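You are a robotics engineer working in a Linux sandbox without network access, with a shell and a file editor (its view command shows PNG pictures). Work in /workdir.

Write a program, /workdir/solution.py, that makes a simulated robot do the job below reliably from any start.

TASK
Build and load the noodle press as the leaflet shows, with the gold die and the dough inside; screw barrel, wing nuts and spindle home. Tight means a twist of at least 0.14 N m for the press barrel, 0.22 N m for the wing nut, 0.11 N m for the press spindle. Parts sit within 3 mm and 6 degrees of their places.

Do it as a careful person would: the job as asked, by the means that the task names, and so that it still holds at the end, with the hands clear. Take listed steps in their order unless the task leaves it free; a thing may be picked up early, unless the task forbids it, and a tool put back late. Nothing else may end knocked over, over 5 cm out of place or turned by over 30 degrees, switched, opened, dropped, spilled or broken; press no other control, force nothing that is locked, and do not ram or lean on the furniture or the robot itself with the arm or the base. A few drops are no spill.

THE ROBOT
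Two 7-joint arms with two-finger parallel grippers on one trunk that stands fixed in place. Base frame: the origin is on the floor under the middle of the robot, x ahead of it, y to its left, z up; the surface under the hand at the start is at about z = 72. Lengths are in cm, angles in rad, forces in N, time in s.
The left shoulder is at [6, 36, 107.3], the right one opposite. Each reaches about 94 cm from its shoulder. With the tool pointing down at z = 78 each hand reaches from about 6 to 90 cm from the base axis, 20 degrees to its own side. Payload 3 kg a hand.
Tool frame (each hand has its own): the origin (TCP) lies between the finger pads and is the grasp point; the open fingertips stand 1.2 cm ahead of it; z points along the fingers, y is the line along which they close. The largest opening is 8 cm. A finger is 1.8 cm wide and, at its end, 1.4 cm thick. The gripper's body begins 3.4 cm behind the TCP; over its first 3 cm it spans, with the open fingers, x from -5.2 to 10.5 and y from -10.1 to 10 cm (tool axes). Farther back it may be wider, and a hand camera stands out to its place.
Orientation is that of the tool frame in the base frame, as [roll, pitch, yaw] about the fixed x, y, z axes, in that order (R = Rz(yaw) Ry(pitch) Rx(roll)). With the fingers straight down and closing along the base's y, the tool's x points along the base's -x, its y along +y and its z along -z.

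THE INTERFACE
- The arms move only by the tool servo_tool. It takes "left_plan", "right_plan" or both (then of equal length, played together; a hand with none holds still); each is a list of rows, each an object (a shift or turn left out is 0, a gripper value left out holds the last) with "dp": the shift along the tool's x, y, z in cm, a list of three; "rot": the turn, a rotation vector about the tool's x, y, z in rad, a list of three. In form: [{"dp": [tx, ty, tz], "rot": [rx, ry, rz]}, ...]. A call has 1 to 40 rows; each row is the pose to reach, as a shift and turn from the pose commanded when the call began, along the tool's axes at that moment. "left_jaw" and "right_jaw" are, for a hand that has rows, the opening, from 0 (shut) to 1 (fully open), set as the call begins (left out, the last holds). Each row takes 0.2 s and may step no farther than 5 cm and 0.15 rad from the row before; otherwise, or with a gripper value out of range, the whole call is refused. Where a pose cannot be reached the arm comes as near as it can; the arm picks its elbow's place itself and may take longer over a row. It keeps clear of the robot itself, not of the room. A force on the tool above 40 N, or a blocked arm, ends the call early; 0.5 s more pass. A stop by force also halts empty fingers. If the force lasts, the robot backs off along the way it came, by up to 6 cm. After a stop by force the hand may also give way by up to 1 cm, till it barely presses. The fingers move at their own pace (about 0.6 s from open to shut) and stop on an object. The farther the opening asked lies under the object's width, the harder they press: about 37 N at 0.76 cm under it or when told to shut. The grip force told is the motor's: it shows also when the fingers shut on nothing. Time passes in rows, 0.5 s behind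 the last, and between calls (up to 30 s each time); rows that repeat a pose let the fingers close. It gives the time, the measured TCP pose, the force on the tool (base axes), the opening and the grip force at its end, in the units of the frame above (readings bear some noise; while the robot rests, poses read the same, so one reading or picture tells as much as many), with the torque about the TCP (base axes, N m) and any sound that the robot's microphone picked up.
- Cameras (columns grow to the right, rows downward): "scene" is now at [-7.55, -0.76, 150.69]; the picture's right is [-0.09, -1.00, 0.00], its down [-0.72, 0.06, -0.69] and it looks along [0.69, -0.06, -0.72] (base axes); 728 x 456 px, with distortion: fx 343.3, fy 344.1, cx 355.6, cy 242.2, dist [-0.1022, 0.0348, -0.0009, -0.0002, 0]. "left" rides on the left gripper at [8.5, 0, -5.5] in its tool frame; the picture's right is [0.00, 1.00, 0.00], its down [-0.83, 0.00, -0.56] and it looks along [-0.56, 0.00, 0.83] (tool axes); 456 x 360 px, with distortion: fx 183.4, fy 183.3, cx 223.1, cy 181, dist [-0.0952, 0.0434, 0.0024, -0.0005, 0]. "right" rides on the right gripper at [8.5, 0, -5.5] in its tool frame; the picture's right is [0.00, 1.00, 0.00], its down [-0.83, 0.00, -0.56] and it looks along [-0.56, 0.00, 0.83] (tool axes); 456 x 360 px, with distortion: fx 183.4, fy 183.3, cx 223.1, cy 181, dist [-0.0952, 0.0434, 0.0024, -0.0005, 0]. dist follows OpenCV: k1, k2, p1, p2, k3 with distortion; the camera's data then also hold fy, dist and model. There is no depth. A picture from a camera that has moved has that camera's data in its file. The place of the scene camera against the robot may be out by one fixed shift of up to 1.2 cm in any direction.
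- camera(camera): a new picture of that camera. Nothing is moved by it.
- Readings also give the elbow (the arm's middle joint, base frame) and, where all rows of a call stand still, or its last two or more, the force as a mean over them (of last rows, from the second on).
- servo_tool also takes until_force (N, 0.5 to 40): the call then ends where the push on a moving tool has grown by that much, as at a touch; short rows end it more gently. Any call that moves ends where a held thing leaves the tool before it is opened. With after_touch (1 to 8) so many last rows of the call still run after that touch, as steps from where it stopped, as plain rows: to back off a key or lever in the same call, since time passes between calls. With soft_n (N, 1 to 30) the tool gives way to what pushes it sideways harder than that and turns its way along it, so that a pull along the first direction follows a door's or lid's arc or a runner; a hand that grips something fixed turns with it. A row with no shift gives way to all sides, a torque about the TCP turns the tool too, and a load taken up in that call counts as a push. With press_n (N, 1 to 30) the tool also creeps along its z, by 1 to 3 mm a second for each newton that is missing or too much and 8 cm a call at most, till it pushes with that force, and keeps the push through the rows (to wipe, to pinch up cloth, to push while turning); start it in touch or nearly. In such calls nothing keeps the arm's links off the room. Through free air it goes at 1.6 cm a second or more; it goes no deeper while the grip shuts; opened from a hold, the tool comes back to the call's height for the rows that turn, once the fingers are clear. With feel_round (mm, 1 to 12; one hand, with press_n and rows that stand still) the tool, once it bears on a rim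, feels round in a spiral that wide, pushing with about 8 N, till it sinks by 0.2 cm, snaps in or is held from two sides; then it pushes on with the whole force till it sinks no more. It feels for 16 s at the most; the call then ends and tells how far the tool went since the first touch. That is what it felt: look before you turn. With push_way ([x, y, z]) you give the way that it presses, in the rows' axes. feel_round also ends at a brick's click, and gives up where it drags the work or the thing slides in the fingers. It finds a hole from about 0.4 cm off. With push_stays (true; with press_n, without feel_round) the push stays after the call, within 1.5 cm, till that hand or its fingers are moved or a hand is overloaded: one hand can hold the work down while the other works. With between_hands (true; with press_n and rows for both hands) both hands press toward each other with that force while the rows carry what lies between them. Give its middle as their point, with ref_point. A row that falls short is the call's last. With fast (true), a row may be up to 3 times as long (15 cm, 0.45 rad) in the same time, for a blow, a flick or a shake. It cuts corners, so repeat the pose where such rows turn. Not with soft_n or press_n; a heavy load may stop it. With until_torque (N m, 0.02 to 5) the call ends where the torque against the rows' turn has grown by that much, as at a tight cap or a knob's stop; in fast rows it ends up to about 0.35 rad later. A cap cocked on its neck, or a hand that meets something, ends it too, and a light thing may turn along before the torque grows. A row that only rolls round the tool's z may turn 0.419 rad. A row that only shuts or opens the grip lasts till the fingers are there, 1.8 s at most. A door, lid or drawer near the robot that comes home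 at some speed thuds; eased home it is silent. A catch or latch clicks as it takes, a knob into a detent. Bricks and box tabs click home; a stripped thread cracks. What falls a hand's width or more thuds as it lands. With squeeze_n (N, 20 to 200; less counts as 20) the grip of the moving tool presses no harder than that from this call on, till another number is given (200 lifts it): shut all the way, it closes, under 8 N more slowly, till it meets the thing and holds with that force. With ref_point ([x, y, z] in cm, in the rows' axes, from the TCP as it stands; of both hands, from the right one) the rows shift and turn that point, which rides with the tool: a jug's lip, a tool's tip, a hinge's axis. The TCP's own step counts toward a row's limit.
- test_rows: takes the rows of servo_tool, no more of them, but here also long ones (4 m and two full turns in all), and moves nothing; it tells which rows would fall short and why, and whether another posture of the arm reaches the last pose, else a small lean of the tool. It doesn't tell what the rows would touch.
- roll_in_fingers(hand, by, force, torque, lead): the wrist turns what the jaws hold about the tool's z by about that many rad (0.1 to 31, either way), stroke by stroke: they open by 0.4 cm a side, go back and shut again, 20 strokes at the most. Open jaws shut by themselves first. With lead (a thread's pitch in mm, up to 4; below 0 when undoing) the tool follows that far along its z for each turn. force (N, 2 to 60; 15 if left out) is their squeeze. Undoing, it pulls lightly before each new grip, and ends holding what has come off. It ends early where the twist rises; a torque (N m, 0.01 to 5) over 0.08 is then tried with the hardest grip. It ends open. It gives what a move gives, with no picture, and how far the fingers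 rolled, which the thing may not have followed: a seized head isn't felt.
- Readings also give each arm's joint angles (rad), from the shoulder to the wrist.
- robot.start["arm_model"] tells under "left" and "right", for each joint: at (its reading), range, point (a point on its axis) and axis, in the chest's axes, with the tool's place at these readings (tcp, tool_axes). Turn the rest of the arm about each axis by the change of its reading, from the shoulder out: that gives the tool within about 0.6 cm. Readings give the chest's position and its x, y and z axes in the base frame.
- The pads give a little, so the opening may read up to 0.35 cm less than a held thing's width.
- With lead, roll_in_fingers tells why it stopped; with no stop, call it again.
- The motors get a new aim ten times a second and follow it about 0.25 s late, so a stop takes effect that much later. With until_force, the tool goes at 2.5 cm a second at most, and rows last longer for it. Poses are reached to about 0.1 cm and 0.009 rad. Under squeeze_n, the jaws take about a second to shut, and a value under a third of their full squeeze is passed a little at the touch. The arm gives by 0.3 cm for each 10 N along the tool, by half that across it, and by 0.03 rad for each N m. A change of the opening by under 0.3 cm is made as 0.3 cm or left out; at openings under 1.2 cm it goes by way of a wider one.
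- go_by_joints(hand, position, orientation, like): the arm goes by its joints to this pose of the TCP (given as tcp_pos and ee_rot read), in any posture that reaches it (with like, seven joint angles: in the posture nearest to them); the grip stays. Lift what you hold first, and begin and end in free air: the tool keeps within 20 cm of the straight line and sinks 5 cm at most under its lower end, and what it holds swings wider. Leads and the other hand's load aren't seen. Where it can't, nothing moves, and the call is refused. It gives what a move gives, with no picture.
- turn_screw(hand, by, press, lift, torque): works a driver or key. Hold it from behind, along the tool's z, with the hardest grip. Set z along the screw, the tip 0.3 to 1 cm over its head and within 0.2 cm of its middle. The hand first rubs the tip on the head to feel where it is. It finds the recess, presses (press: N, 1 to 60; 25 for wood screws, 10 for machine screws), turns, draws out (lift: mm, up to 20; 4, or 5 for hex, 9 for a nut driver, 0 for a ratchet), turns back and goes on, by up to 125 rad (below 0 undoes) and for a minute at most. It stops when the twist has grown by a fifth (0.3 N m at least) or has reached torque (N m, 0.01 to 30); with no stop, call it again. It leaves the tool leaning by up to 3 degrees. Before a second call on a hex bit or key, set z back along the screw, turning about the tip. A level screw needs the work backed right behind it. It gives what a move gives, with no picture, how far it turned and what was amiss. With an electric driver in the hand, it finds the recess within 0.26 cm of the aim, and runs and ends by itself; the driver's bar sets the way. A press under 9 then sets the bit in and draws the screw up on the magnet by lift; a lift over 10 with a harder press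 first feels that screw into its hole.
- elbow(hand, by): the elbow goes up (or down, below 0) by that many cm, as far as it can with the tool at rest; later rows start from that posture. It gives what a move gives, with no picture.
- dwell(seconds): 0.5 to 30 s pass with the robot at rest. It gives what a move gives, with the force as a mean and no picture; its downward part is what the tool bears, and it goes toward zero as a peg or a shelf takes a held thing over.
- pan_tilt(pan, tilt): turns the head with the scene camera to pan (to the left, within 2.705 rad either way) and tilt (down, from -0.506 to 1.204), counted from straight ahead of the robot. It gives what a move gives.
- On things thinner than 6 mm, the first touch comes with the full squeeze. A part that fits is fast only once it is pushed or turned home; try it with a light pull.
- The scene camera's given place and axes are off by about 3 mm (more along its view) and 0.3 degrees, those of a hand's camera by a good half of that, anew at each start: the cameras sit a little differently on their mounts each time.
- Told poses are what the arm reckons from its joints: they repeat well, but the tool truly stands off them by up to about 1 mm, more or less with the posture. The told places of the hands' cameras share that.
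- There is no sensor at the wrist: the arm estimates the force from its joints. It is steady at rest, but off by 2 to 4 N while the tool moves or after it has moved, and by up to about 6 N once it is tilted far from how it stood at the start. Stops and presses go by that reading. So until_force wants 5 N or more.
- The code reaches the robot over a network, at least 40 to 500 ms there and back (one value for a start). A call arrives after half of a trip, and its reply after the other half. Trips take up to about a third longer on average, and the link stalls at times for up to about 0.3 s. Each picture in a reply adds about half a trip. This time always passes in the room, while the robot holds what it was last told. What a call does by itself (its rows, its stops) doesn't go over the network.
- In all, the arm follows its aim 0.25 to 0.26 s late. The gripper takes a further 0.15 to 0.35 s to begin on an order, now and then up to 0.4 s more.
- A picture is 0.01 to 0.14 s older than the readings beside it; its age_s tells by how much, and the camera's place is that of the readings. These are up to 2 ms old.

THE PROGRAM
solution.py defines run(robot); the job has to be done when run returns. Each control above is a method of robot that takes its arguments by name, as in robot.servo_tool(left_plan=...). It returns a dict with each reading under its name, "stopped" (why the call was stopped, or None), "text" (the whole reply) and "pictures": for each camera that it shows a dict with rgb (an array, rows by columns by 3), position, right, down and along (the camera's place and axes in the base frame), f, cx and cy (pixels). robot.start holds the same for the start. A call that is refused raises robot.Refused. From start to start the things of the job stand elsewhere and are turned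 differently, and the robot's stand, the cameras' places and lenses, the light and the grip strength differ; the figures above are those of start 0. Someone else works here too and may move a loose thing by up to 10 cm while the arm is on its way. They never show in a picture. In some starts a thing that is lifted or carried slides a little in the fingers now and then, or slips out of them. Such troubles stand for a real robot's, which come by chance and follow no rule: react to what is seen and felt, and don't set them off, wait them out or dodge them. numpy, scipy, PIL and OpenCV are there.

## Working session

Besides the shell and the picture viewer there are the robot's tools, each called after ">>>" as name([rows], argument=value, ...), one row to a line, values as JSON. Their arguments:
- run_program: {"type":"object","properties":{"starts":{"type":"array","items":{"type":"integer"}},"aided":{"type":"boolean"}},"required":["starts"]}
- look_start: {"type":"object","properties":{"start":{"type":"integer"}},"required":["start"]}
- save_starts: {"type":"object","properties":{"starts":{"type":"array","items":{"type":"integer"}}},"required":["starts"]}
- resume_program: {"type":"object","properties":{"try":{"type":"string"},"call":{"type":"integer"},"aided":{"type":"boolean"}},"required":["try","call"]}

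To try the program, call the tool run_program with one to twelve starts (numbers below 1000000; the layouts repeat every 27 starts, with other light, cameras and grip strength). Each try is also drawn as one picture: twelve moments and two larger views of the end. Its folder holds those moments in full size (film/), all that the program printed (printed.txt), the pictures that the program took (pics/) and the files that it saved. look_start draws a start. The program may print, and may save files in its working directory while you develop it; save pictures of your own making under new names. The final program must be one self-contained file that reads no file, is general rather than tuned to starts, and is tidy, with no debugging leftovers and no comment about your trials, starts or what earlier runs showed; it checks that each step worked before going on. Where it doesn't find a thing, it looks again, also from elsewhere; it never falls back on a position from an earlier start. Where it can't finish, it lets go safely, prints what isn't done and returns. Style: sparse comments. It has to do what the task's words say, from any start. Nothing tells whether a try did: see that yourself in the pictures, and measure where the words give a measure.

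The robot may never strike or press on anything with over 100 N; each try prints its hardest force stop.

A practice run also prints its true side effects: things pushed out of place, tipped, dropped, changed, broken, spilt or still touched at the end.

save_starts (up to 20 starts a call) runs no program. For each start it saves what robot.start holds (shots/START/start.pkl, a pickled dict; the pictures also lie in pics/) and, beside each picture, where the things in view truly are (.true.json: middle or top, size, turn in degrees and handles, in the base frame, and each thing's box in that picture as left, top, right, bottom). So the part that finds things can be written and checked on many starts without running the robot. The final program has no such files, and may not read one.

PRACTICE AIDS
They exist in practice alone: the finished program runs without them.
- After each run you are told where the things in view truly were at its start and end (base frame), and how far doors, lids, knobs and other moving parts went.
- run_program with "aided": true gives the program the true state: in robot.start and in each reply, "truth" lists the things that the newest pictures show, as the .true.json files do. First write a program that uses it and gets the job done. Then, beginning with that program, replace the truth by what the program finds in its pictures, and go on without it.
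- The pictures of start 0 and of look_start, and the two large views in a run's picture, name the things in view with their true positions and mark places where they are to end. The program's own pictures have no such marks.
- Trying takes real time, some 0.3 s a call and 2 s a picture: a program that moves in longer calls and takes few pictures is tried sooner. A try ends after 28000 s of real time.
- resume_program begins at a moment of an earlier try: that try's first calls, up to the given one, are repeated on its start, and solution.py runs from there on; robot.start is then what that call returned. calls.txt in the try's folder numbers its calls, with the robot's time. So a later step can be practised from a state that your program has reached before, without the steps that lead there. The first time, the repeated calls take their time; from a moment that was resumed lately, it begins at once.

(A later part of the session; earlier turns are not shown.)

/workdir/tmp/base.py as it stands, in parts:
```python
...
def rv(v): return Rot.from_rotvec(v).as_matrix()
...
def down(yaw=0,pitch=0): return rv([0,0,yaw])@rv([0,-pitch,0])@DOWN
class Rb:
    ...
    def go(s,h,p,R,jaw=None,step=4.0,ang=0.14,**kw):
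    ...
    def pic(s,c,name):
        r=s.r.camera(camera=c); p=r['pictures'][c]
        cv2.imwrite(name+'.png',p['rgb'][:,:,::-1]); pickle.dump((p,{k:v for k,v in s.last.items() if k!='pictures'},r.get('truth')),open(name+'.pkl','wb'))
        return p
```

>>> run_program(starts=[0], aided=true)

```text
start 0: the program ran to its end; ended at 15 s after 14 calls; force stops 0; side effects: none; picture: runs/003_start0/film.png
truly, at the start (base frame, cm): press bridge middle [82.0, 23.5, 74.6], turned -90.0 degrees; round-hole die middle [87.2, 12.5, 73.1], turned -177.0 degrees; noodle cup middle [61.1, 2.1, 74.4], turned -32.0 degrees; noodle dough roll middle [86.0, -14.4, 74.2], turned -19.0 degrees; piston middle [75.1, -12.4, 74.1], turned 2.0 degrees; press yoke middle [73.0, 23.5, 74.4], turned -90.0 degrees; press barrel middle [66.0, -30.7, 75.4], turned 126.0 degrees; wing nut middle [64.9, 14.4, 73.4], turned -23.0 degrees; wing nut middle [56.5, 16.1, 72.8], turned 147.0 degrees; press spindle middle [88.5, -29.5, 73.9], turned 52.0 degrees; ribbon die middle [64.0, 27.0, 73.1], turned -90.0 degrees; press stand middle [77.5, 2.0, 81.7], turned -90.0 degrees; noodle press kit board middle [73.0, 2.0, 73.7], turned -90.0 degrees
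truly, at the end (base frame, cm): press bridge middle [82.0, 23.5, 74.6], turned -90.0 degrees; round-hole die middle [87.2, 12.5, 73.1], turned -177.0 degrees; noodle cup middle [61.1, 2.1, 74.4], turned -32.0 degrees; noodle dough roll middle [86.0, -14.4, 74.2], turned -19.0 degrees; piston middle [75.1, -12.4, 74.1], turned 2.0 degrees; press yoke middle [73.0, 23.5, 74.4], turned -90.0 degrees; press barrel middle [66.0, -30.7, 75.4], turned 126.0 degrees; wing nut middle [64.9, 14.4, 73.4], turned -23.0 degrees; wing nut middle [56.5, 16.1, 72.8], turned 147.0 degrees; press spindle middle [88.5, -29.5, 73.9], turned 52.0 degrees; noodle press leaflet middle [105.9, 5.8, 85.3], turned -74.0 degrees; press stand middle [77.5, 2.0, 81.7], turned -90.0 degrees; noodle press kit board middle [73.0, 2.0, 73.7], turned -90.0 degrees
[-0.03 -0.03  0.02] [-0.004 -0.002  0.   ] F [1.2, -1.4, 0.8] open 7.99 None [] t 1.6
time: 1.6
left_tcp_pos: [54.97, 34.97, 104.02]
left_ee_rot: [-3.138, 0.002, 3.142]
left_contact_force: [1.2, -1.4, 0.8]
left_ft_torque: [0.34, 0.02, -0.05]
left_opening: 7.99
left_grasp_force: 0.0
left_joint angles: [0.094, -0.138, -0.072, 2.313, -0.009, 0.965, 0.026]
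left_elbow: [9.81, 36.19, 139.69]
right_tcp_pos: [54.95, -26.16, 104.34]
right_ee_rot: [-3.141, 0.004, 3.138]
right_contact_force: [1.2, -1.8, -1.1]
right_ft_torque: [-0.03, 0.2, 0.05]
right_opening: 7.99
right_grasp_force: 0.1
right_joint angles: [0.098, -0.115, 0.099, 2.278, 0.012, 0.974, 0.192]
right_elbow: [10.39, -34.71, 139.6]
left joints allow a turn about the tool's z of: [3.665, -2.094]
chest position: [0.01, -0.02, 107.3]
chest axes: [[1.0, 0.0001, -0.0001], [-0.0001, 1.0, 0.0002], [0.0001, -0.0002, 1.0]]
head pan, tilt: [-0.086, 0.803]
right go [ 55 -35 104] err [ 0.02 -0.07  0.03] [-0.001 -0.004 -0.002] F [0.1, 1.2, -0.9] open 7.99 None [] t 2.8
left go [ 80   2 106] err [-0.01  0.06  0.02] [-0.003  0.004 -0.   ] F [2.4, -1.8, 0.8] open 7.99 None [] t 6.6
left go [ 88  -4 106] err [-2.67  1.93  0.1 ] [ 0.001  0.016 -0.   ] F [1.3, -0.5, 0.1] open 7.99 None [] t 9.2
left go [ 88   6 106] err [ 0.01 -0.02 -0.08] [ 0.003 -0.    -0.004] F [0.9, -1.9, -0.5] open 7.99 None [] t 10.6
left go [88  6 99] err [-0.01  0.01  0.  ] [-0.005 -0.    -0.001] F [1.5, -0.6, 1.1] open 7.99 None [] t 12.6
left go [88 -4 99] err [-0.12  4.52 -0.01] [0.001 0.002 0.006] F [1.7, -1.9, 0.0] open 7.99 None [] t 14.2
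time: 14.2
left_tcp_pos: [87.88, 0.52, 98.99]
left_ee_rot: [3.14, 0.548, -3.136]
left_contact_force: [1.7, -1.9, 0.0]
left_ft_torque: [0.13, 0.47, 0.27]
left_opening: 7.99
left_grasp_force: 0.1
left_joint angles: [0.478, 1.213, -0.108, 0.518, -0.173, 0.927, 0.543]
left_elbow: [35.2, 21.8, 110.71]
left hand out of reach, approached as far as the arm can: row 2 (row 2: the arm is stretched; short by 1.3 cm and 0.0 rad)
right_tcp_pos: [54.98, -35.08, 104.06]
right_ee_rot: [-3.14, 0.004, 3.138]
right_contact_force: [1.6, 2.0, -0.6]
right_ft_torque: [-0.35, 0.18, 0.19]
right_opening: 7.99
right_grasp_force: 0.1
right_joint angles: [0.017, -0.138, 0.002, 2.313, -0.002, 0.963, 0.024]
right_elbow: [9.82, -35.91, 139.7]
left joints allow a turn about the tool's z of: [4.189, -1.571]
chest position: [-0.0, -0.01, 107.3]
chest axes: [[1.0, 0.0, 0.0], [0.0, 1.0, 0.0], [0.0, 0.0, 1.0]]
head pan, tilt: [-0.086, 0.803]
taken
```

```bash
cd /workdir; ls -R runs/003_start0 | head -60; cat runs/003_start0/calls.txt; python3 - <<'E'
import cv2,numpy as np
d='runs/003_start0/'
ims=[cv2.resize(cv2.imread(d+f'leaf{i}.png')[::-1,::-1],None,fx=2,fy=2,interpolation=cv2.INTER_CUBIC) for i in (0,2,3,4)]
cv2.imwrite('tmp/v.png',np.vstack([np.hstack(ims[:2]),np.hstack(ims[2:])]))
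E
```

```text
runs/003_start0:
a0.pkl
a0.png
calls.txt
film
film.png
leaf0.pkl
leaf0.png
leaf1.pkl
leaf1.png
leaf2.pkl
leaf2.png
leaf3.pkl
leaf3.png
leaf4.pkl
leaf4.png
pics
printed.txt
solution.py

runs/003_start0/film:
00_0s.png
01_0s.png
02_3s.png
03_3s.png
04_3s.png
05_9s.png
06_9s.png
07_14s.png
08_14s.png
09_14s.png
10_15s.png
11_15s.png

runs/003_start0/pics:
000_left.json
000_left.png
000_right.json
000_right.png
000_scene.json
000_scene.png
003_scene.json
003_scene.png
005_left.json
005_left.png
008_left.json
008_left.png
010_left.json
010_left.png
012_left.json
012_left.png
015_left.json
015_left.png
016_left.json
016_left.png
1 1.6 s servo_tool
2 2.8 s servo_tool
3 2.9 s camera
4 6.6 s servo_tool
5 6.7 s camera
6 9.2 s servo_tool
7 9.3 s camera
8 10.6 s servo_tool
9 10.8 s camera
10 12.6 s servo_tool
11 12.7 s camera
12 14.2 s servo_tool
13 14.3 s camera
14 14.5 s camera
```

View /workdir/tmp/v.png

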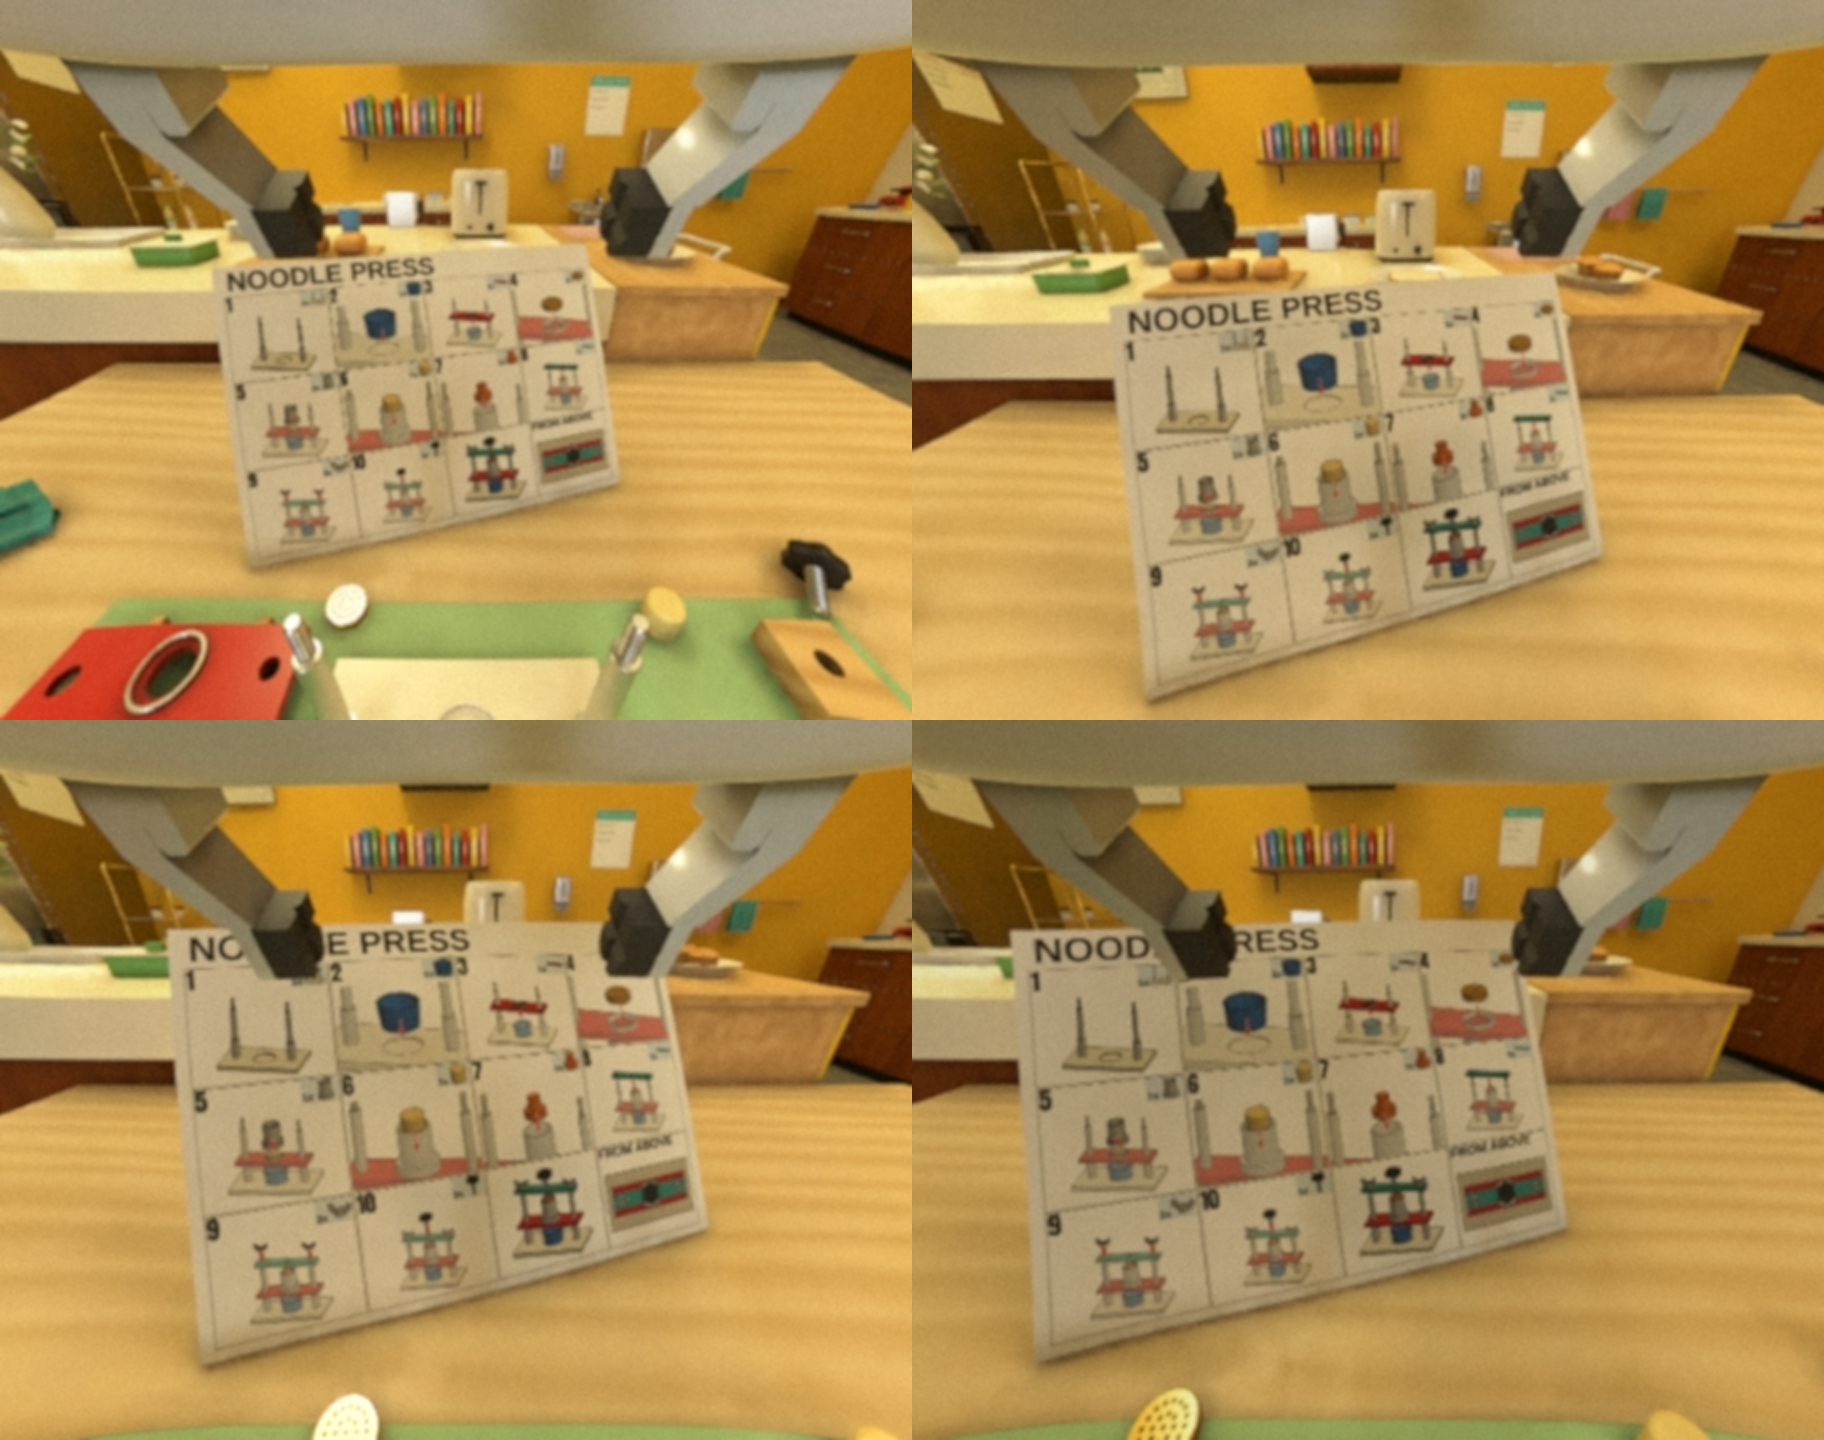

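```bash
cd /workdir; cat >> tmp/base.py <<'E'
CAMP=np.array([8.5,0,-5.5]); CAMA=np.arctan2(0.56,0.83)
def campose(target,dist,yaw,elev):
    """tool pose with the camera dist from target; elev: angle of view from straight down (forward +)"""
    R=down(yaw,elev-CAMA)
    al=R@np.array([-np.sin(CAMA),0,np.cos(CAMA)])
    return np.array(target)-al*dist-R@CAMP,R
E
cat tmp/base.py > solution.py; cat >> solution.py <<'E'
def run(robot):
    b=Rb(robot)
    b.go('right',[55,-35,104],down())
    b.go('left',[80,10,106],down(0,0.6))
    k=0
    for tz,dx in ((91,1.5),(82,-2)):
      for dy in (9,0,-9):
        t=np.array([105.9+dx+dy*-0.27,5.8+dy,tz])
        p,R=campose(t,17,0.2,1.25)
        b.go('left',p,R); b.pic('left','leaf%d'%k); k+=1
    b.go('left',[75,15,106],down(0,0))
    for n,t,d,y,e in [('bridge',[82,23.5,75],16,0,0.1),('bridge2',[82,23.5,75],16,0,0.9),('yoke',[73,23.5,75],16,0,0.1),('nutA',[64.9,14.4,73.4],13,0,0.1),('nutA2',[64.9,14.4,73.4],13,0,0.6),('nutB',[56.5,16.1,72.8],13,0,0.1),('nutB2',[56.5,16.1,72.8],13,0.8,0.6),('cup',[61.1,2.1,75],15,0,0.1),('cup2',[61.1,2.1,75],15,0,0.6)]:
        p,R=campose(t,d,y,e)
        b.go('left',p,R); b.pic('left',n)
    b.go('left',[60,15,106],down(0,0))
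    for n,t,d,y,e in [('stand',[77.5,2,80],28,0,0.05),('stand2',[77.5,2,82],24,0,1.1),('post',[77.5,8.7,89],13,0,0.9)]:
        p,R=campose(t,d,y,e)
        b.go('left',p,R); b.pic('left',n)
    b.go('left',[55,35,106],down(0,0))
    for n,t,d,y,e in [('barrel',[66,-30.7,77],15,0,0.1),('barrel2',[66,-30.7,77],15,0,0.9),('spindle',[88.5,-29.5,74],16,0,0.5),('spindle2',[88.5,-29.5,74],14,-0.4,0.7),('piston',[75.1,-14,74],14,0,0.6)]:
        p,R=campose(t,d,y,e)
        b.go('right',p,R); b.pic('right',n)
E
```

```text
(no output)
```

>>> run_program(starts=[0], aided=true)

```text
start 0: the program ran to its end; ended at 55 s after 51 calls; force stops 1, the hardest at 40 N; side effects: noodle stand is still touched; picture: runs/004_start0/film.png
truly, at the start (base frame, cm): press bridge middle [82.0, 23.5, 74.6], turned -90.0 degrees; round-hole die middle [87.2, 12.5, 73.1], turned -177.0 degrees; noodle cup middle [61.1, 2.1, 74.4], turned -32.0 degrees; noodle dough roll middle [86.0, -14.4, 74.2], turned -19.0 degrees; piston middle [75.1, -12.4, 74.1], turned 2.0 degrees; press yoke middle [73.0, 23.5, 74.4], turned -90.0 degrees; press barrel middle [66.0, -30.7, 75.4], turned 126.0 degrees; wing nut middle [64.9, 14.4, 73.4], turned -23.0 degrees; wing nut middle [56.5, 16.1, 72.8], turned 147.0 degrees; press spindle middle [88.5, -29.5, 73.9], turned 52.0 degrees; ribbon die middle [64.0, 27.0, 73.1], turned -90.0 degrees; press stand middle [77.5, 2.0, 81.7], turned -90.0 degrees; noodle press kit board middle [73.0, 2.0, 73.7], turned -90.0 degrees
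truly, at the end (base frame, cm): press bridge middle [82.0, 23.5, 74.6], turned -90.0 degrees; round-hole die middle [87.2, 12.5, 73.1], turned -177.0 degrees; noodle cup middle [61.1, 2.1, 74.4], turned -32.0 degrees; noodle dough roll middle [86.0, -14.4, 74.2], turned -19.0 degrees; piston middle [75.1, -12.4, 74.1], turned 2.0 degrees; press yoke middle [73.0, 23.5, 74.4], turned -90.0 degrees; press barrel middle [66.0, -30.7, 75.4], turned 126.0 degrees; wing nut middle [65.2, 14.3, 73.4], turned -23.0 degrees; wing nut middle [56.5, 16.1, 72.8], turned 147.0 degrees; press spindle middle [88.5, -29.5, 73.9], turned 52.0 degrees; noodle press kit board middle [73.0, 2.0, 73.7], turned -90.0 degrees; press stand middle [75.2, 3.6, 81.7], turned -96.0 degrees; ribbon die middle [64.0, 27.0, 73.1], turned -90.0 degrees; noodle press leaflet middle [105.9, 5.8, 85.3], turned -74.0 degrees
err [-0.12 -0.07  0.09] [0.001 0.    0.002] F [-0.1, -0.1, 0.1] open 7.99 None [] t 13.1
left go [85.28 23.5  82.05] err [-5.86 -4.83 13.34] [ 0.003 -0.276 -0.001] F [2.4, 1.0, -0.8] open 7.99 None [] t 14.9
left go [79.23 23.5  82.27] err [ 0.01  0.03 -0.06] [-0.005  0.001  0.003] F [1.6, 0.4, 0.8] open 7.99 None [] t 17.7
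left go [76.28 23.5  82.05] err [ 0.07 -0.02  0.07] [ 0.001 -0.068  0.001] F [0.5, 0.0, -0.2] open 7.99 None [] t 20.6
left go [68.48 14.4  77.46] err [3.41 3.82 2.2 ] [-0.031 -0.033  0.019] F [1.1, 1.7, -0.8] open 7.99 stopped in row 4 (left hand): the force on the tool passed its limit at 40 N (the readings are from after the stop); the commanded pose is now the measured one [] t 22.4
left go [66.09 14.4  78.68] err [ 0.02  0.05 -0.05] [0.011 0.001 0.001] F [1.7, 1.6, -0.2] open 7.99 None [] t 24.0
left go [60.08 16.1  76.86] err [-0.09  0.02  0.02] [ 0.001 -0.005 -0.002] F [0.7, 1.3, 0.3] open 7.99 None [] t 25.8
left go [57.33 16.96 78.08] err [0.09 0.03 0.07] [-0.002  0.004  0.005] F [0.6, 1.5, 0.0] open 7.99 None [] t 28.1
left go [64.48  2.1  81.05] err [-0.11  0.02 -0.02] [ 0.001  0.004 -0.004] F [0.0, -0.5, -0.6] open 7.99 None [] t 30.4
left go [61.17  2.1  81.94] err [ 0.04 -0.01  0.  ] [ 0.002 -0.009  0.004] F [1.9, 0.9, -0.9] open 7.99 None [] t 32.1
left go [ 60  15 106] err [ 0.06 -0.03 -0.06] [-0.006  0.004 -0.004] F [0.1, 0.9, 0.9] open 7.99 None [] t 34.5
left go [80.53  2.   98.86] err [-8.24  5.28  2.79] [ 0.    -0.219 -0.004] F [1.6, 0.5, -1.1] open 7.99 None [] t 36.5
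left go [66.21  2.   92.2 ] err [-0.02  0.04  0.02] [-0.003 -0.001 -0.   ] F [3.4, -0.9, 1.8] open 7.99 None [] t 38.9
left go [77.08  8.7  94.4 ] err [ 0.   -0.07  0.12] [0.005 0.001 0.   ] F [-0.7, 0.2, 0.2] open 7.99 None [] t 41.2
left go [ 55  35 106] err [-0.03  0.   -0.15] [-0.003 -0.     0.007] F [0.1, -1.1, -1.9] open 7.99 None [] t 44.8
right go [ 69.38 -30.7   83.05] err [-0.    0.07  0.09] [-0.001  0.002 -0.001] F [1.0, 1.1, -0.3] open 7.99 None [] t 46.8
right go [ 64.01 -30.7   83.64] err [ 0.02 -0.1  -0.01] [ 0.002 -0.005 -0.001] F [1.3, -2.6, -1.5] open 7.99 None [] t 48.8
right go [ 88.78 -29.5   81.77] err [-3.41 -0.09  0.12] [-0.001 -0.052 -0.001] F [0.7, -0.5, -0.8] open 7.99 None [] t 51.7
right go [ 88.52 -29.51  80.14] err [-1.32 -0.03  0.64] [0.016 0.053 0.157] F [-0.5, 0.9, -0.9] open 7.99 None [] t 53.1
right go [ 75.73 -14.    80.11] err [ 0.01 -0.18 -0.09] [ 0.002 -0.003 -0.004] F [3.1, -5.8, -1.7] open 7.99 None [] t 55.2
```

```bash
cd /workdir; cat > tmp/mont.py <<'E'
import cv2,numpy as np,sys
def mont(files,cols=3,sc=1.3,out='tmp/v.png',flip=True,crop=None):
    ims=[]
    for f in files:
        im=cv2.imread(f)
        if im is None: print('missing',f); continue
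        if flip and im.shape[1]==456: im=im[::-1,::-1]
        if crop: im=im[crop[1]:crop[3],crop[0]:crop[2]]
        im=cv2.resize(im,None,fx=sc,fy=sc,interpolation=cv2.INTER_CUBIC)
        cv2.putText(im,f.split('/')[-1][:-4],(4,16),0,0.55,(0,0,255),2)
        ims.append(im)
    H=max(i.shape[0] for i in ims);W=max(i.shape[1] for i in ims)
    ims=[cv2.copyMakeBorder(i,0,H-i.shape[0],0,W-i.shape[1],cv2.BORDER_CONSTANT) for i in ims]
    while len(ims)%cols: ims.append(np.zeros_like(ims[0]))
    cv2.imwrite(out,np.vstack([np.hstack(ims[i:i+cols]) for i in range(0,len(ims),cols)]))
if __name__=='__main__':
    mont(sys.argv[3:],int(sys.argv[1]),float(sys.argv[2]))
E
d=runs/004_start0; python3 tmp/mont.py 3 1.3 $d/leaf[0-5].png; cp tmp/v.png tmp/v1.png;  python3 tmp/mont.py 4 1.05 $d/{bridge2,yoke,nutA2,nutB,nutB2,cup,cup2,stand,stand2,post,barrel,barrel2,spindle,spindle2,piston,nutA}.png; head -12 $d/printed.txt
```

```text
right go [ 55 -35 104] err [-0.01 -0.07  0.06] [-0.001 -0.004 -0.002] F [-0.1, 0.3, 0.1] open 7.99 None [] t 1.2
left go [ 80  10 106] err [-0.04 -0.03 -0.02] [-0.005  0.003 -0.004] F [0.7, -1.2, 0.7] open 7.99 None [] t 3.2
left go [99.05 13.6  97.19] err [-5.73 -0.95  2.52] [-0.002  0.017 -0.056] F [2.7, 0.1, 0.4] open 7.99 None [] t 5.2
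left go [101.48   4.6   97.19] err [-8.18  7.99  2.61] [-0.002  0.016 -0.056] F [0.7, -0.5, 0.2] open 7.99 None [] t 6.5
left go [103.91  -4.4   97.19] err [-10.63  16.9    2.55] [-0.002  0.017 -0.056] F [1.0, 1.0, -0.7] open 7.99 None [] t 7.5
left go [95.55 13.6  88.19] err [-2.04 -0.88  9.55] [-0.003  0.012 -0.051] F [1.5, -1.6, 0.2] open 7.99 None [] t 8.6
left go [97.98  4.6  88.19] err [-4.51  7.99  9.4 ] [-0.002  0.011 -0.049] F [2.2, -1.2, 0.6] open 7.99 None [] t 9.6
left go [100.41  -4.4   88.19] err [-6.93 16.91  9.26] [-0.002  0.011 -0.05 ] F [2.0, -0.8, 0.9] open 7.99 None [] t 10.7
left go [ 75  15 106] err [-0.12 -0.07  0.09] [0.001 0.    0.002] F [-0.1, -0.1, 0.1] open 7.99 None [] t 13.1
left go [85.28 23.5  82.05] err [-5.86 -4.83 13.34] [ 0.003 -0.276 -0.001] F [2.4, 1.0, -0.8] open 7.99 None [] t 14.9
left go [79.23 23.5  82.27] err [ 0.01  0.03 -0.06] [-0.005  0.001  0.003] F [1.6, 0.4, 0.8] open 7.99 None [] t 17.7
left go [76.28 23.5  82.05] err [ 0.07 -0.02  0.07] [ 0.001 -0.068  0.001] F [0.5, 0.0, -0.2] open 7.99 None [] t 20.6
```

View /workdir/tmp/v1.png

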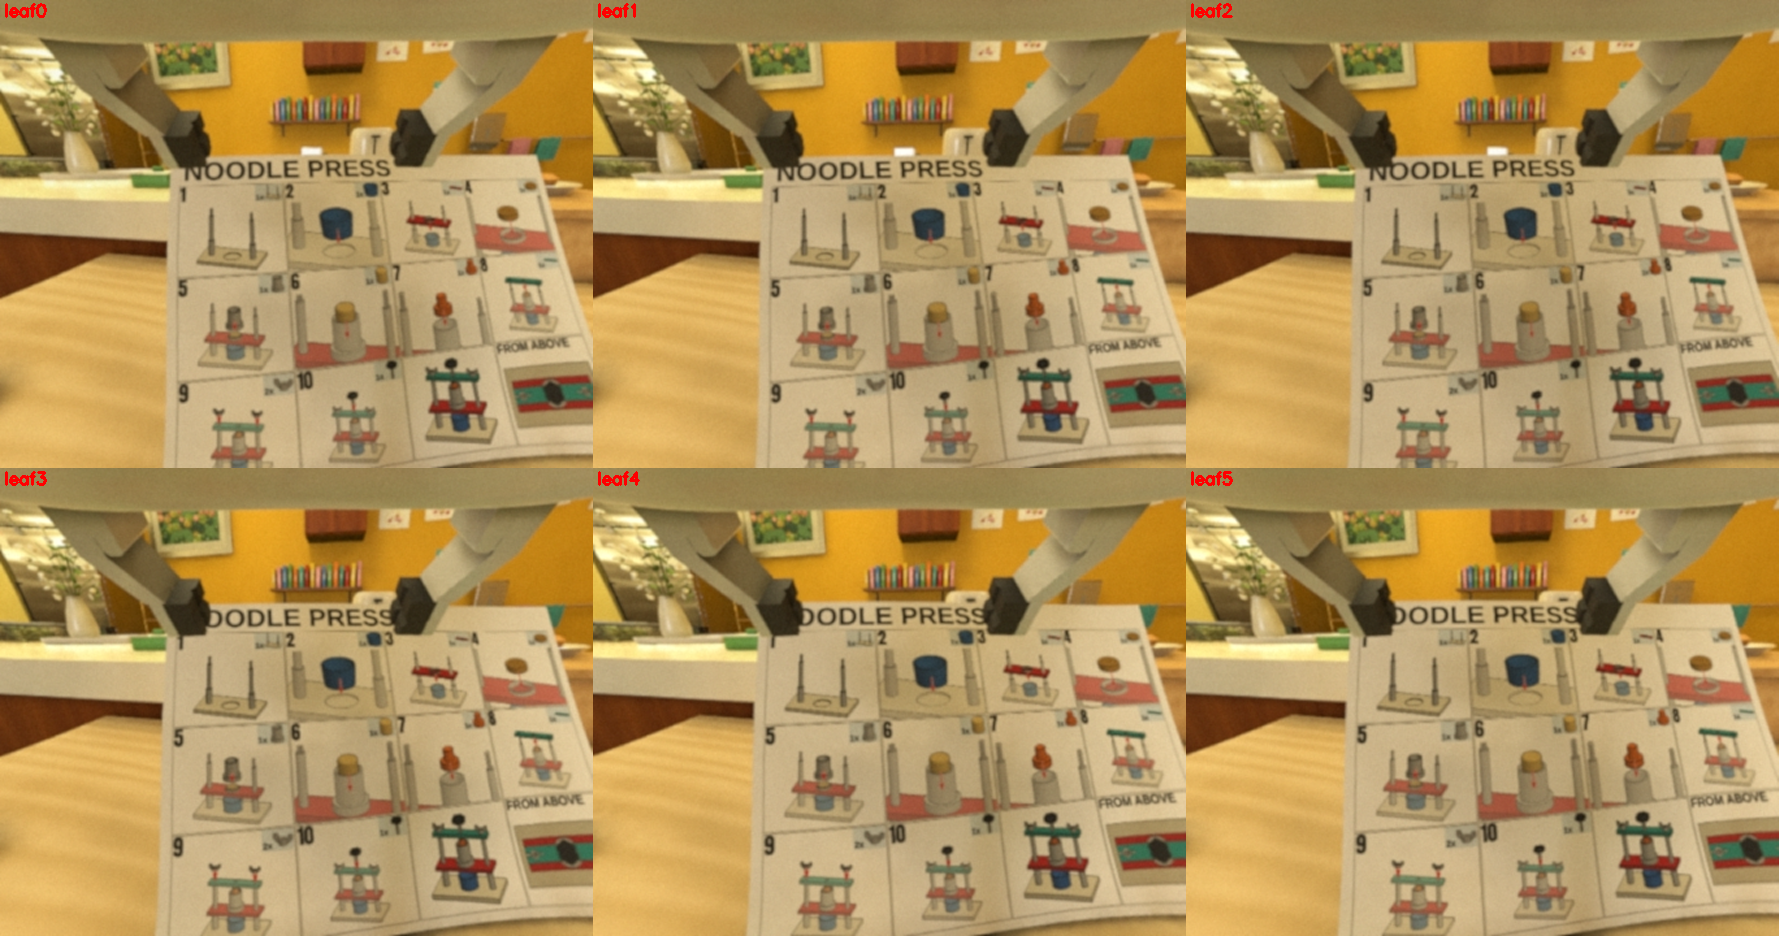

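View /workdir/tmp/v.png

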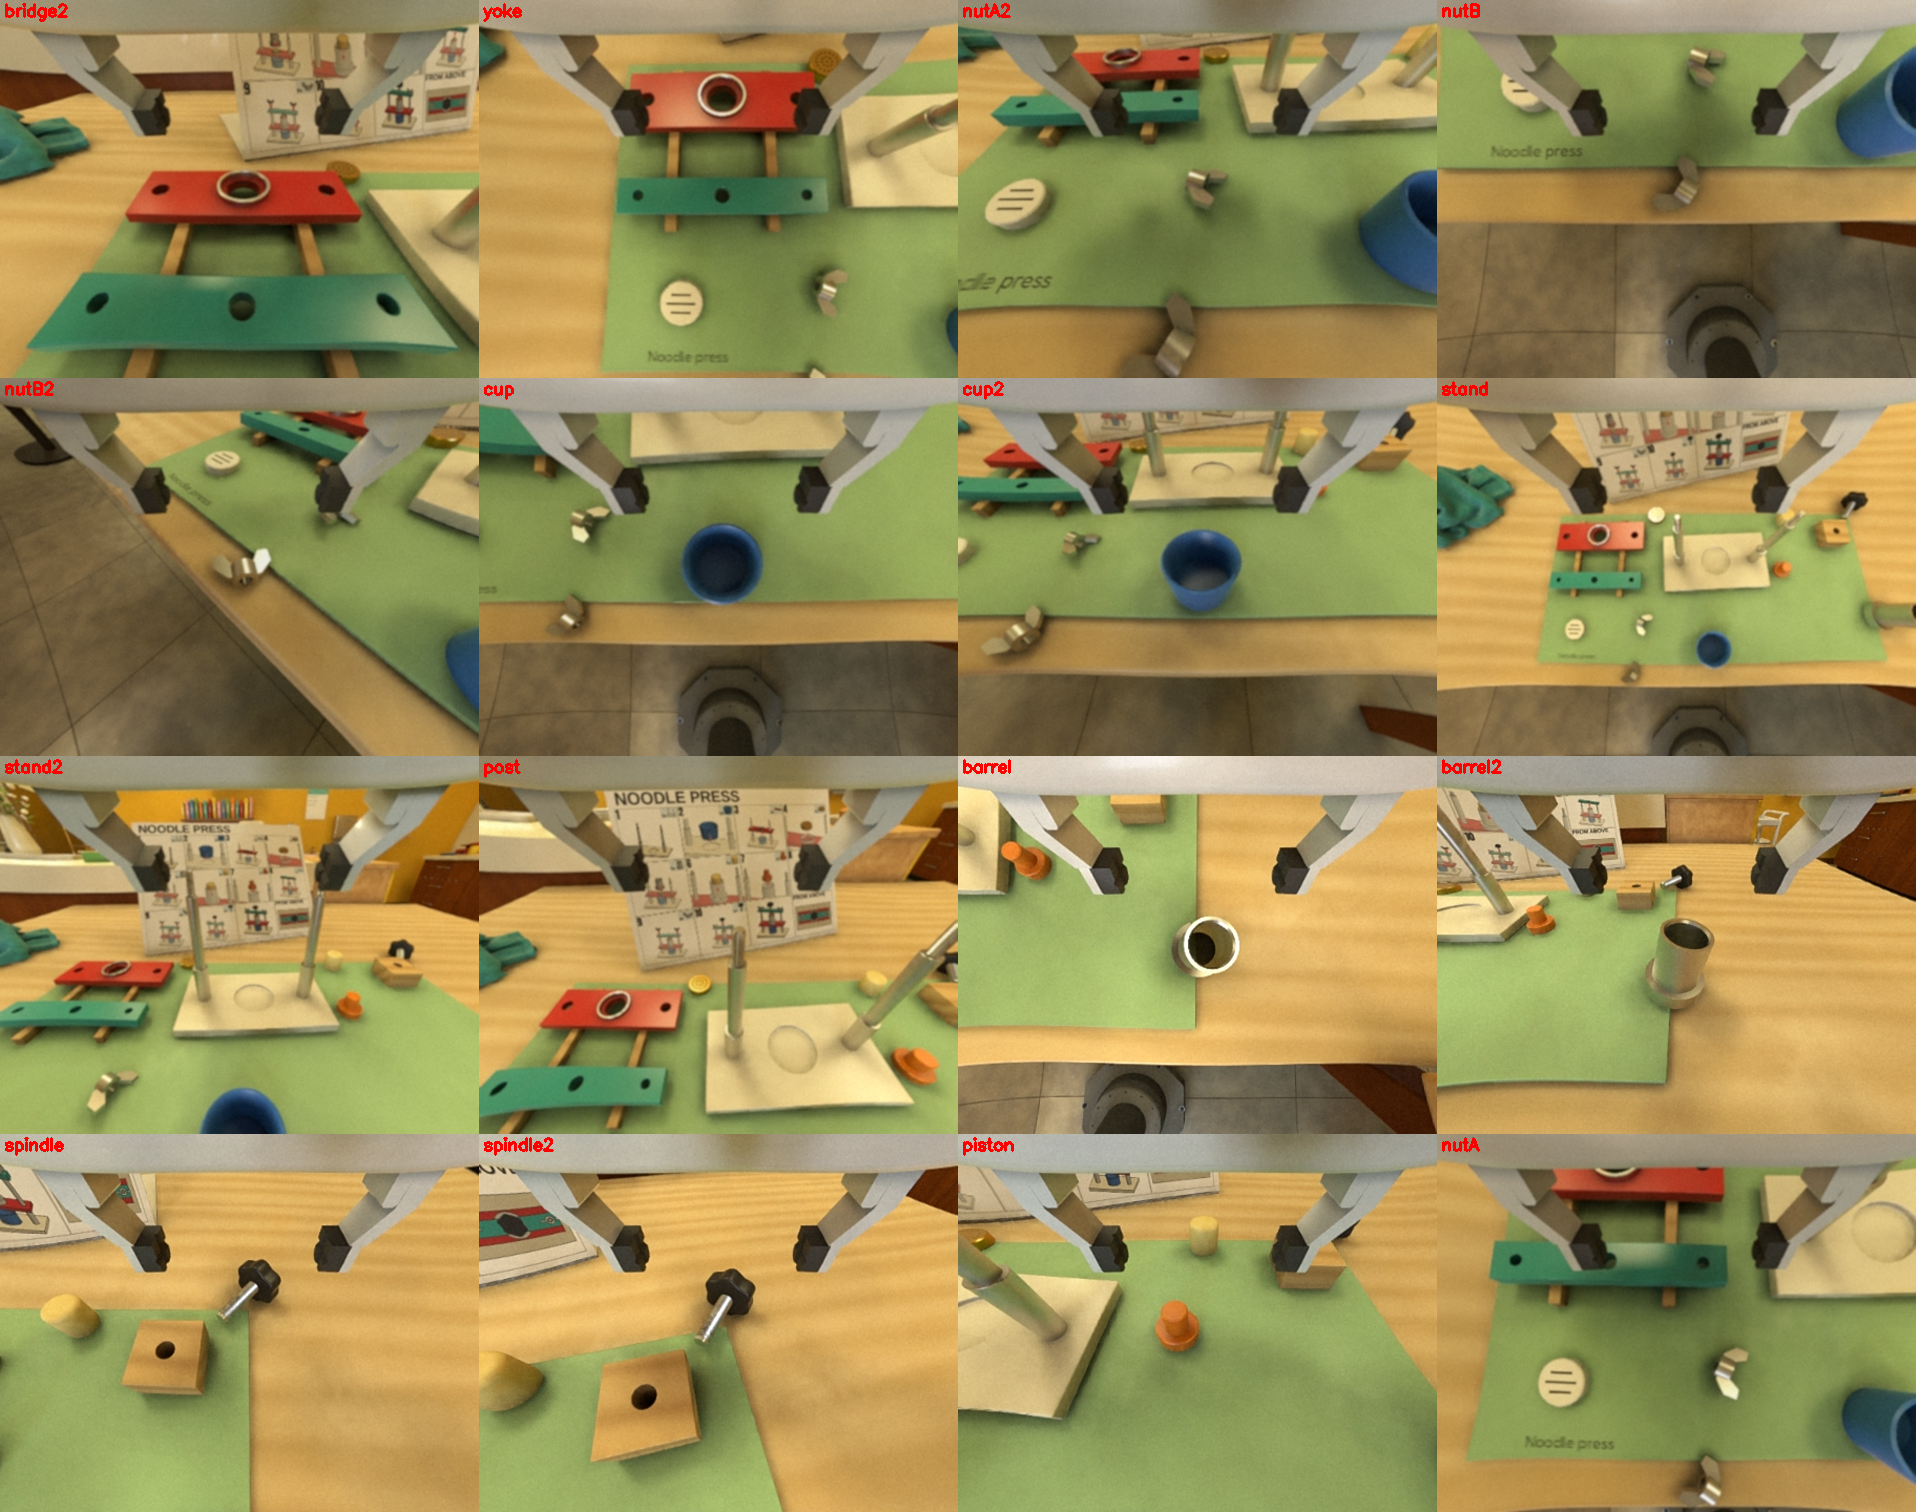

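```bash
cd /workdir; cat tmp/base.py > solution.py; cat >> solution.py <<'E'
def look(b,h,t,d,y,e,n):
    p,R=campose(t,d,y,e)
    b.go(h,p,R); b.pic(h,n)
def run(robot):
    b=Rb(robot)
    b.go('left',[55,35,104],down())
    b.go('right',[60,-10,104],down(0.3))
    look(b,'right',[77.5,-5,87],13,0.3,1.35,'post1')
    look(b,'right',[77.5,-5,82],14,0.3,1.0,'post2')
    b.go('right',[66,-8,100],down(0.3,0.3))
    look(b,'right',[77.5,2,80],21,0.2,1.05,'post3')
    b.go('right',[66,-8,100],down(0.3,0.3))
    b.go('right',[45,-22,112],down(0.8))
    b.go('right',[50,-12,116],down(1.57,0.9))
    k=0
    for yaw in (0,0.785,1.57,2.36,3.14):
        b.go('left',[50,12,105],down(-yaw))
        b.pic('right','hand%d'%k); k+=1
    b.go('left',[50,12,105],down(-3.14),jaw=0.0)
    b.go('left',[50,12,105],down(-1.57),jaw=0.0)
    b.pic('right','hand%d'%k); k+=1
    b.pic('left','shut')
    b.go('left',[50,12,105],down(0),jaw=0.3)
    b.pic('right','hand%d'%k); k+=1
    b.pic('left','third')
    b.go('left',[50,8,116],down(0)@rv([-1.5,0,0]),jaw=1)
    b.pic('right','hand%d'%k); k+=1
    print(b.last['text'])
E
```

```text
(no output)
```

>>> run_program(starts=[0])

```text
start 0: the program ran to its end; ended at 37 s after 31 calls; force stops 0; side effects: none; picture: runs/005_start0/film.png
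truly, at the start (base frame, cm): press bridge middle [82.0, 23.5, 74.6], turned -90.0 degrees; round-hole die middle [87.2, 12.5, 73.1], turned -177.0 degrees; noodle cup middle [61.1, 2.1, 74.4], turned -32.0 degrees; noodle dough roll middle [86.0, -14.4, 74.2], turned -19.0 degrees; piston middle [75.1, -12.4, 74.1], turned 2.0 degrees; press yoke middle [73.0, 23.5, 74.4], turned -90.0 degrees; press barrel middle [66.0, -30.7, 75.4], turned 126.0 degrees; wing nut middle [64.9, 14.4, 73.4], turned -23.0 degrees; wing nut middle [56.5, 16.1, 72.8], turned 147.0 degrees; press spindle middle [88.5, -29.5, 73.9], turned 52.0 degrees; ribbon die middle [64.0, 27.0, 73.1], turned -90.0 degrees; press stand middle [77.5, 2.0, 81.7], turned -90.0 degrees; noodle press kit board middle [73.0, 2.0, 73.7], turned -90.0 degrees
truly, at the end (base frame, cm): press bridge middle [82.0, 23.5, 74.6], turned -90.0 degrees; round-hole die middle [87.2, 12.5, 73.1], turned -177.0 degrees; noodle cup middle [61.1, 2.1, 74.4], turned -32.0 degrees; noodle dough roll middle [86.0, -14.4, 74.2], turned -19.0 degrees; piston middle [75.1, -12.4, 74.1], turned 2.0 degrees; press yoke middle [73.0, 23.5, 74.4], turned -90.0 degrees; press barrel middle [66.0, -30.7, 75.4], turned 126.0 degrees; wing nut middle [64.9, 14.4, 73.4], turned -23.0 degrees; wing nut middle [56.5, 16.1, 72.8], turned 147.0 degrees; press spindle middle [88.5, -29.5, 73.9], turned 52.0 degrees; ribbon die middle [64.0, 27.0, 73.1], turned -90.0 degrees
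  0.01 -0.08] [ 0.006 -0.    -0.007] F [2.8, -0.4, 0.4] open 7.99 None [] t 8.2
right go [69.5   0.38 89.26] err [-0.04  0.08  0.  ] [-0.004  0.004  0.003] F [-0.4, -2.6, -0.3] open 7.99 None [] t 9.7
right go [ 66  -8 100] err [ 0.01 -0.08  0.05] [ 0.002 -0.001 -0.001] F [0.2, -1.0, 0.3] open 7.99 None [] t 11.6
right go [ 45 -22 112] err [-0.06  0.01 -0.03] [ 0.    -0.005 -0.001] F [2.1, 1.9, 0.3] open 7.99 None [] t 13.8
right go [ 50 -12 116] err [0.12 0.07 0.  ] [-0.001  0.002  0.   ] F [-0.9, -0.4, 0.1] open 7.99 None [] t 16.2
left go [ 50  12 105] err [-0.04 -0.05 -0.07] [ 0.004 -0.002  0.002] F [1.8, 1.1, -0.9] open 7.99 None [] t 18.0
left go [ 50  12 105] err [0.03 0.01 0.06] [-0.001  0.001 -0.003] F [1.5, -0.1, -0.3] open 7.99 None [] t 20.1
left go [ 50  12 105] err [ 0.    0.02 -0.03] [ 0.     0.002 -0.004] F [0.2, 0.3, 0.4] open 7.99 None [] t 22.3
left go [ 50  12 105] err [ 0.    0.04 -0.03] [-0.006  0.004 -0.002] F [1.6, 1.0, -1.1] open 7.99 None [] t 24.3
left go [ 50  12 105] err [ 0.04 -0.04  0.1 ] [0.004 0.    0.001] F [1.1, -0.1, 0.5] open 7.99 None [] t 26.3
left go [ 50  12 105] err [-0.09 -0.02  0.01] [0.004 0.    0.005] F [1.6, -0.9, -0.2] open 0.0 None [] t 27.8
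left go [ 50  12 105] err [ 0.03  0.02 -0.02] [-0.003  0.     0.   ] F [1.8, 1.3, 1.1] open 0.0 None [] t 30.9
left go [ 50  12 105] err [ 0.01  0.02 -0.04] [ 0.001 -0.005  0.002] F [0.8, 1.1, -0.4] open 2.41 None [] t 34.3
left go [ 50   8 116] err [ 0.05  1.61 -4.36] [-0.597 -0.004 -0.003] F [1.1, -3.3, -1.7] open 7.99 None [] t 36.7
time: 36.7
left_tcp_pos: [50.05, 9.61, 111.64]
left_ee_rot: [2.239, 0.005, 3.14]
left_contact_force: [1.1, -3.3, -1.7]
left_ft_torque: [0.58, 0.1, -0.12]
left_opening: 7.99
left_grasp_force: 0.1
left_joint angles: [0.461, 0.253, 0.375, 1.707, -0.674, 1.904, 0.873]
left_elbow: [18.4, 26.5, 136.0]
left hand out of reach, approached as far as the arm can: row 7 (row 7: the arm would meet the other arm; short by 0.4 cm and 0.052 rad)
right_tcp_pos: [50.09, -11.97, 115.98]
right_ee_rot: [3.133, 0.899, -1.58]
right_contact_force: [0.7, -1.1, 0.1]
right_ft_torque: [-0.3, -0.09, 0.18]
right_opening: 7.99
right_grasp_force: 0.1
right_joint angles: [0.478, -0.307, -0.202, 2.332, 0.958, 1.056, -1.765]
right_elbow: [5.1, -38.29, 139.89]
left joints allow a turn about the tool's z of: [4.538, -1.222]
chest position: [0.01, -0.01, 107.3]
chest axes: [[1.0, -0.0001, -0.0001], [0.0001, 1.0, 0.0001], [0.0001, -0.0001, 1.0]]
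head pan, tilt: [-0.086, 0.803]
```

```bash
cd /workdir; d=runs/005_start0; python3 tmp/mont.py 4 1.05 $d/{post1,post2,post3,shut,hand0,hand1,hand2,hand3,hand4,hand5,hand6,hand7}.png
```

```text
(no output)
```

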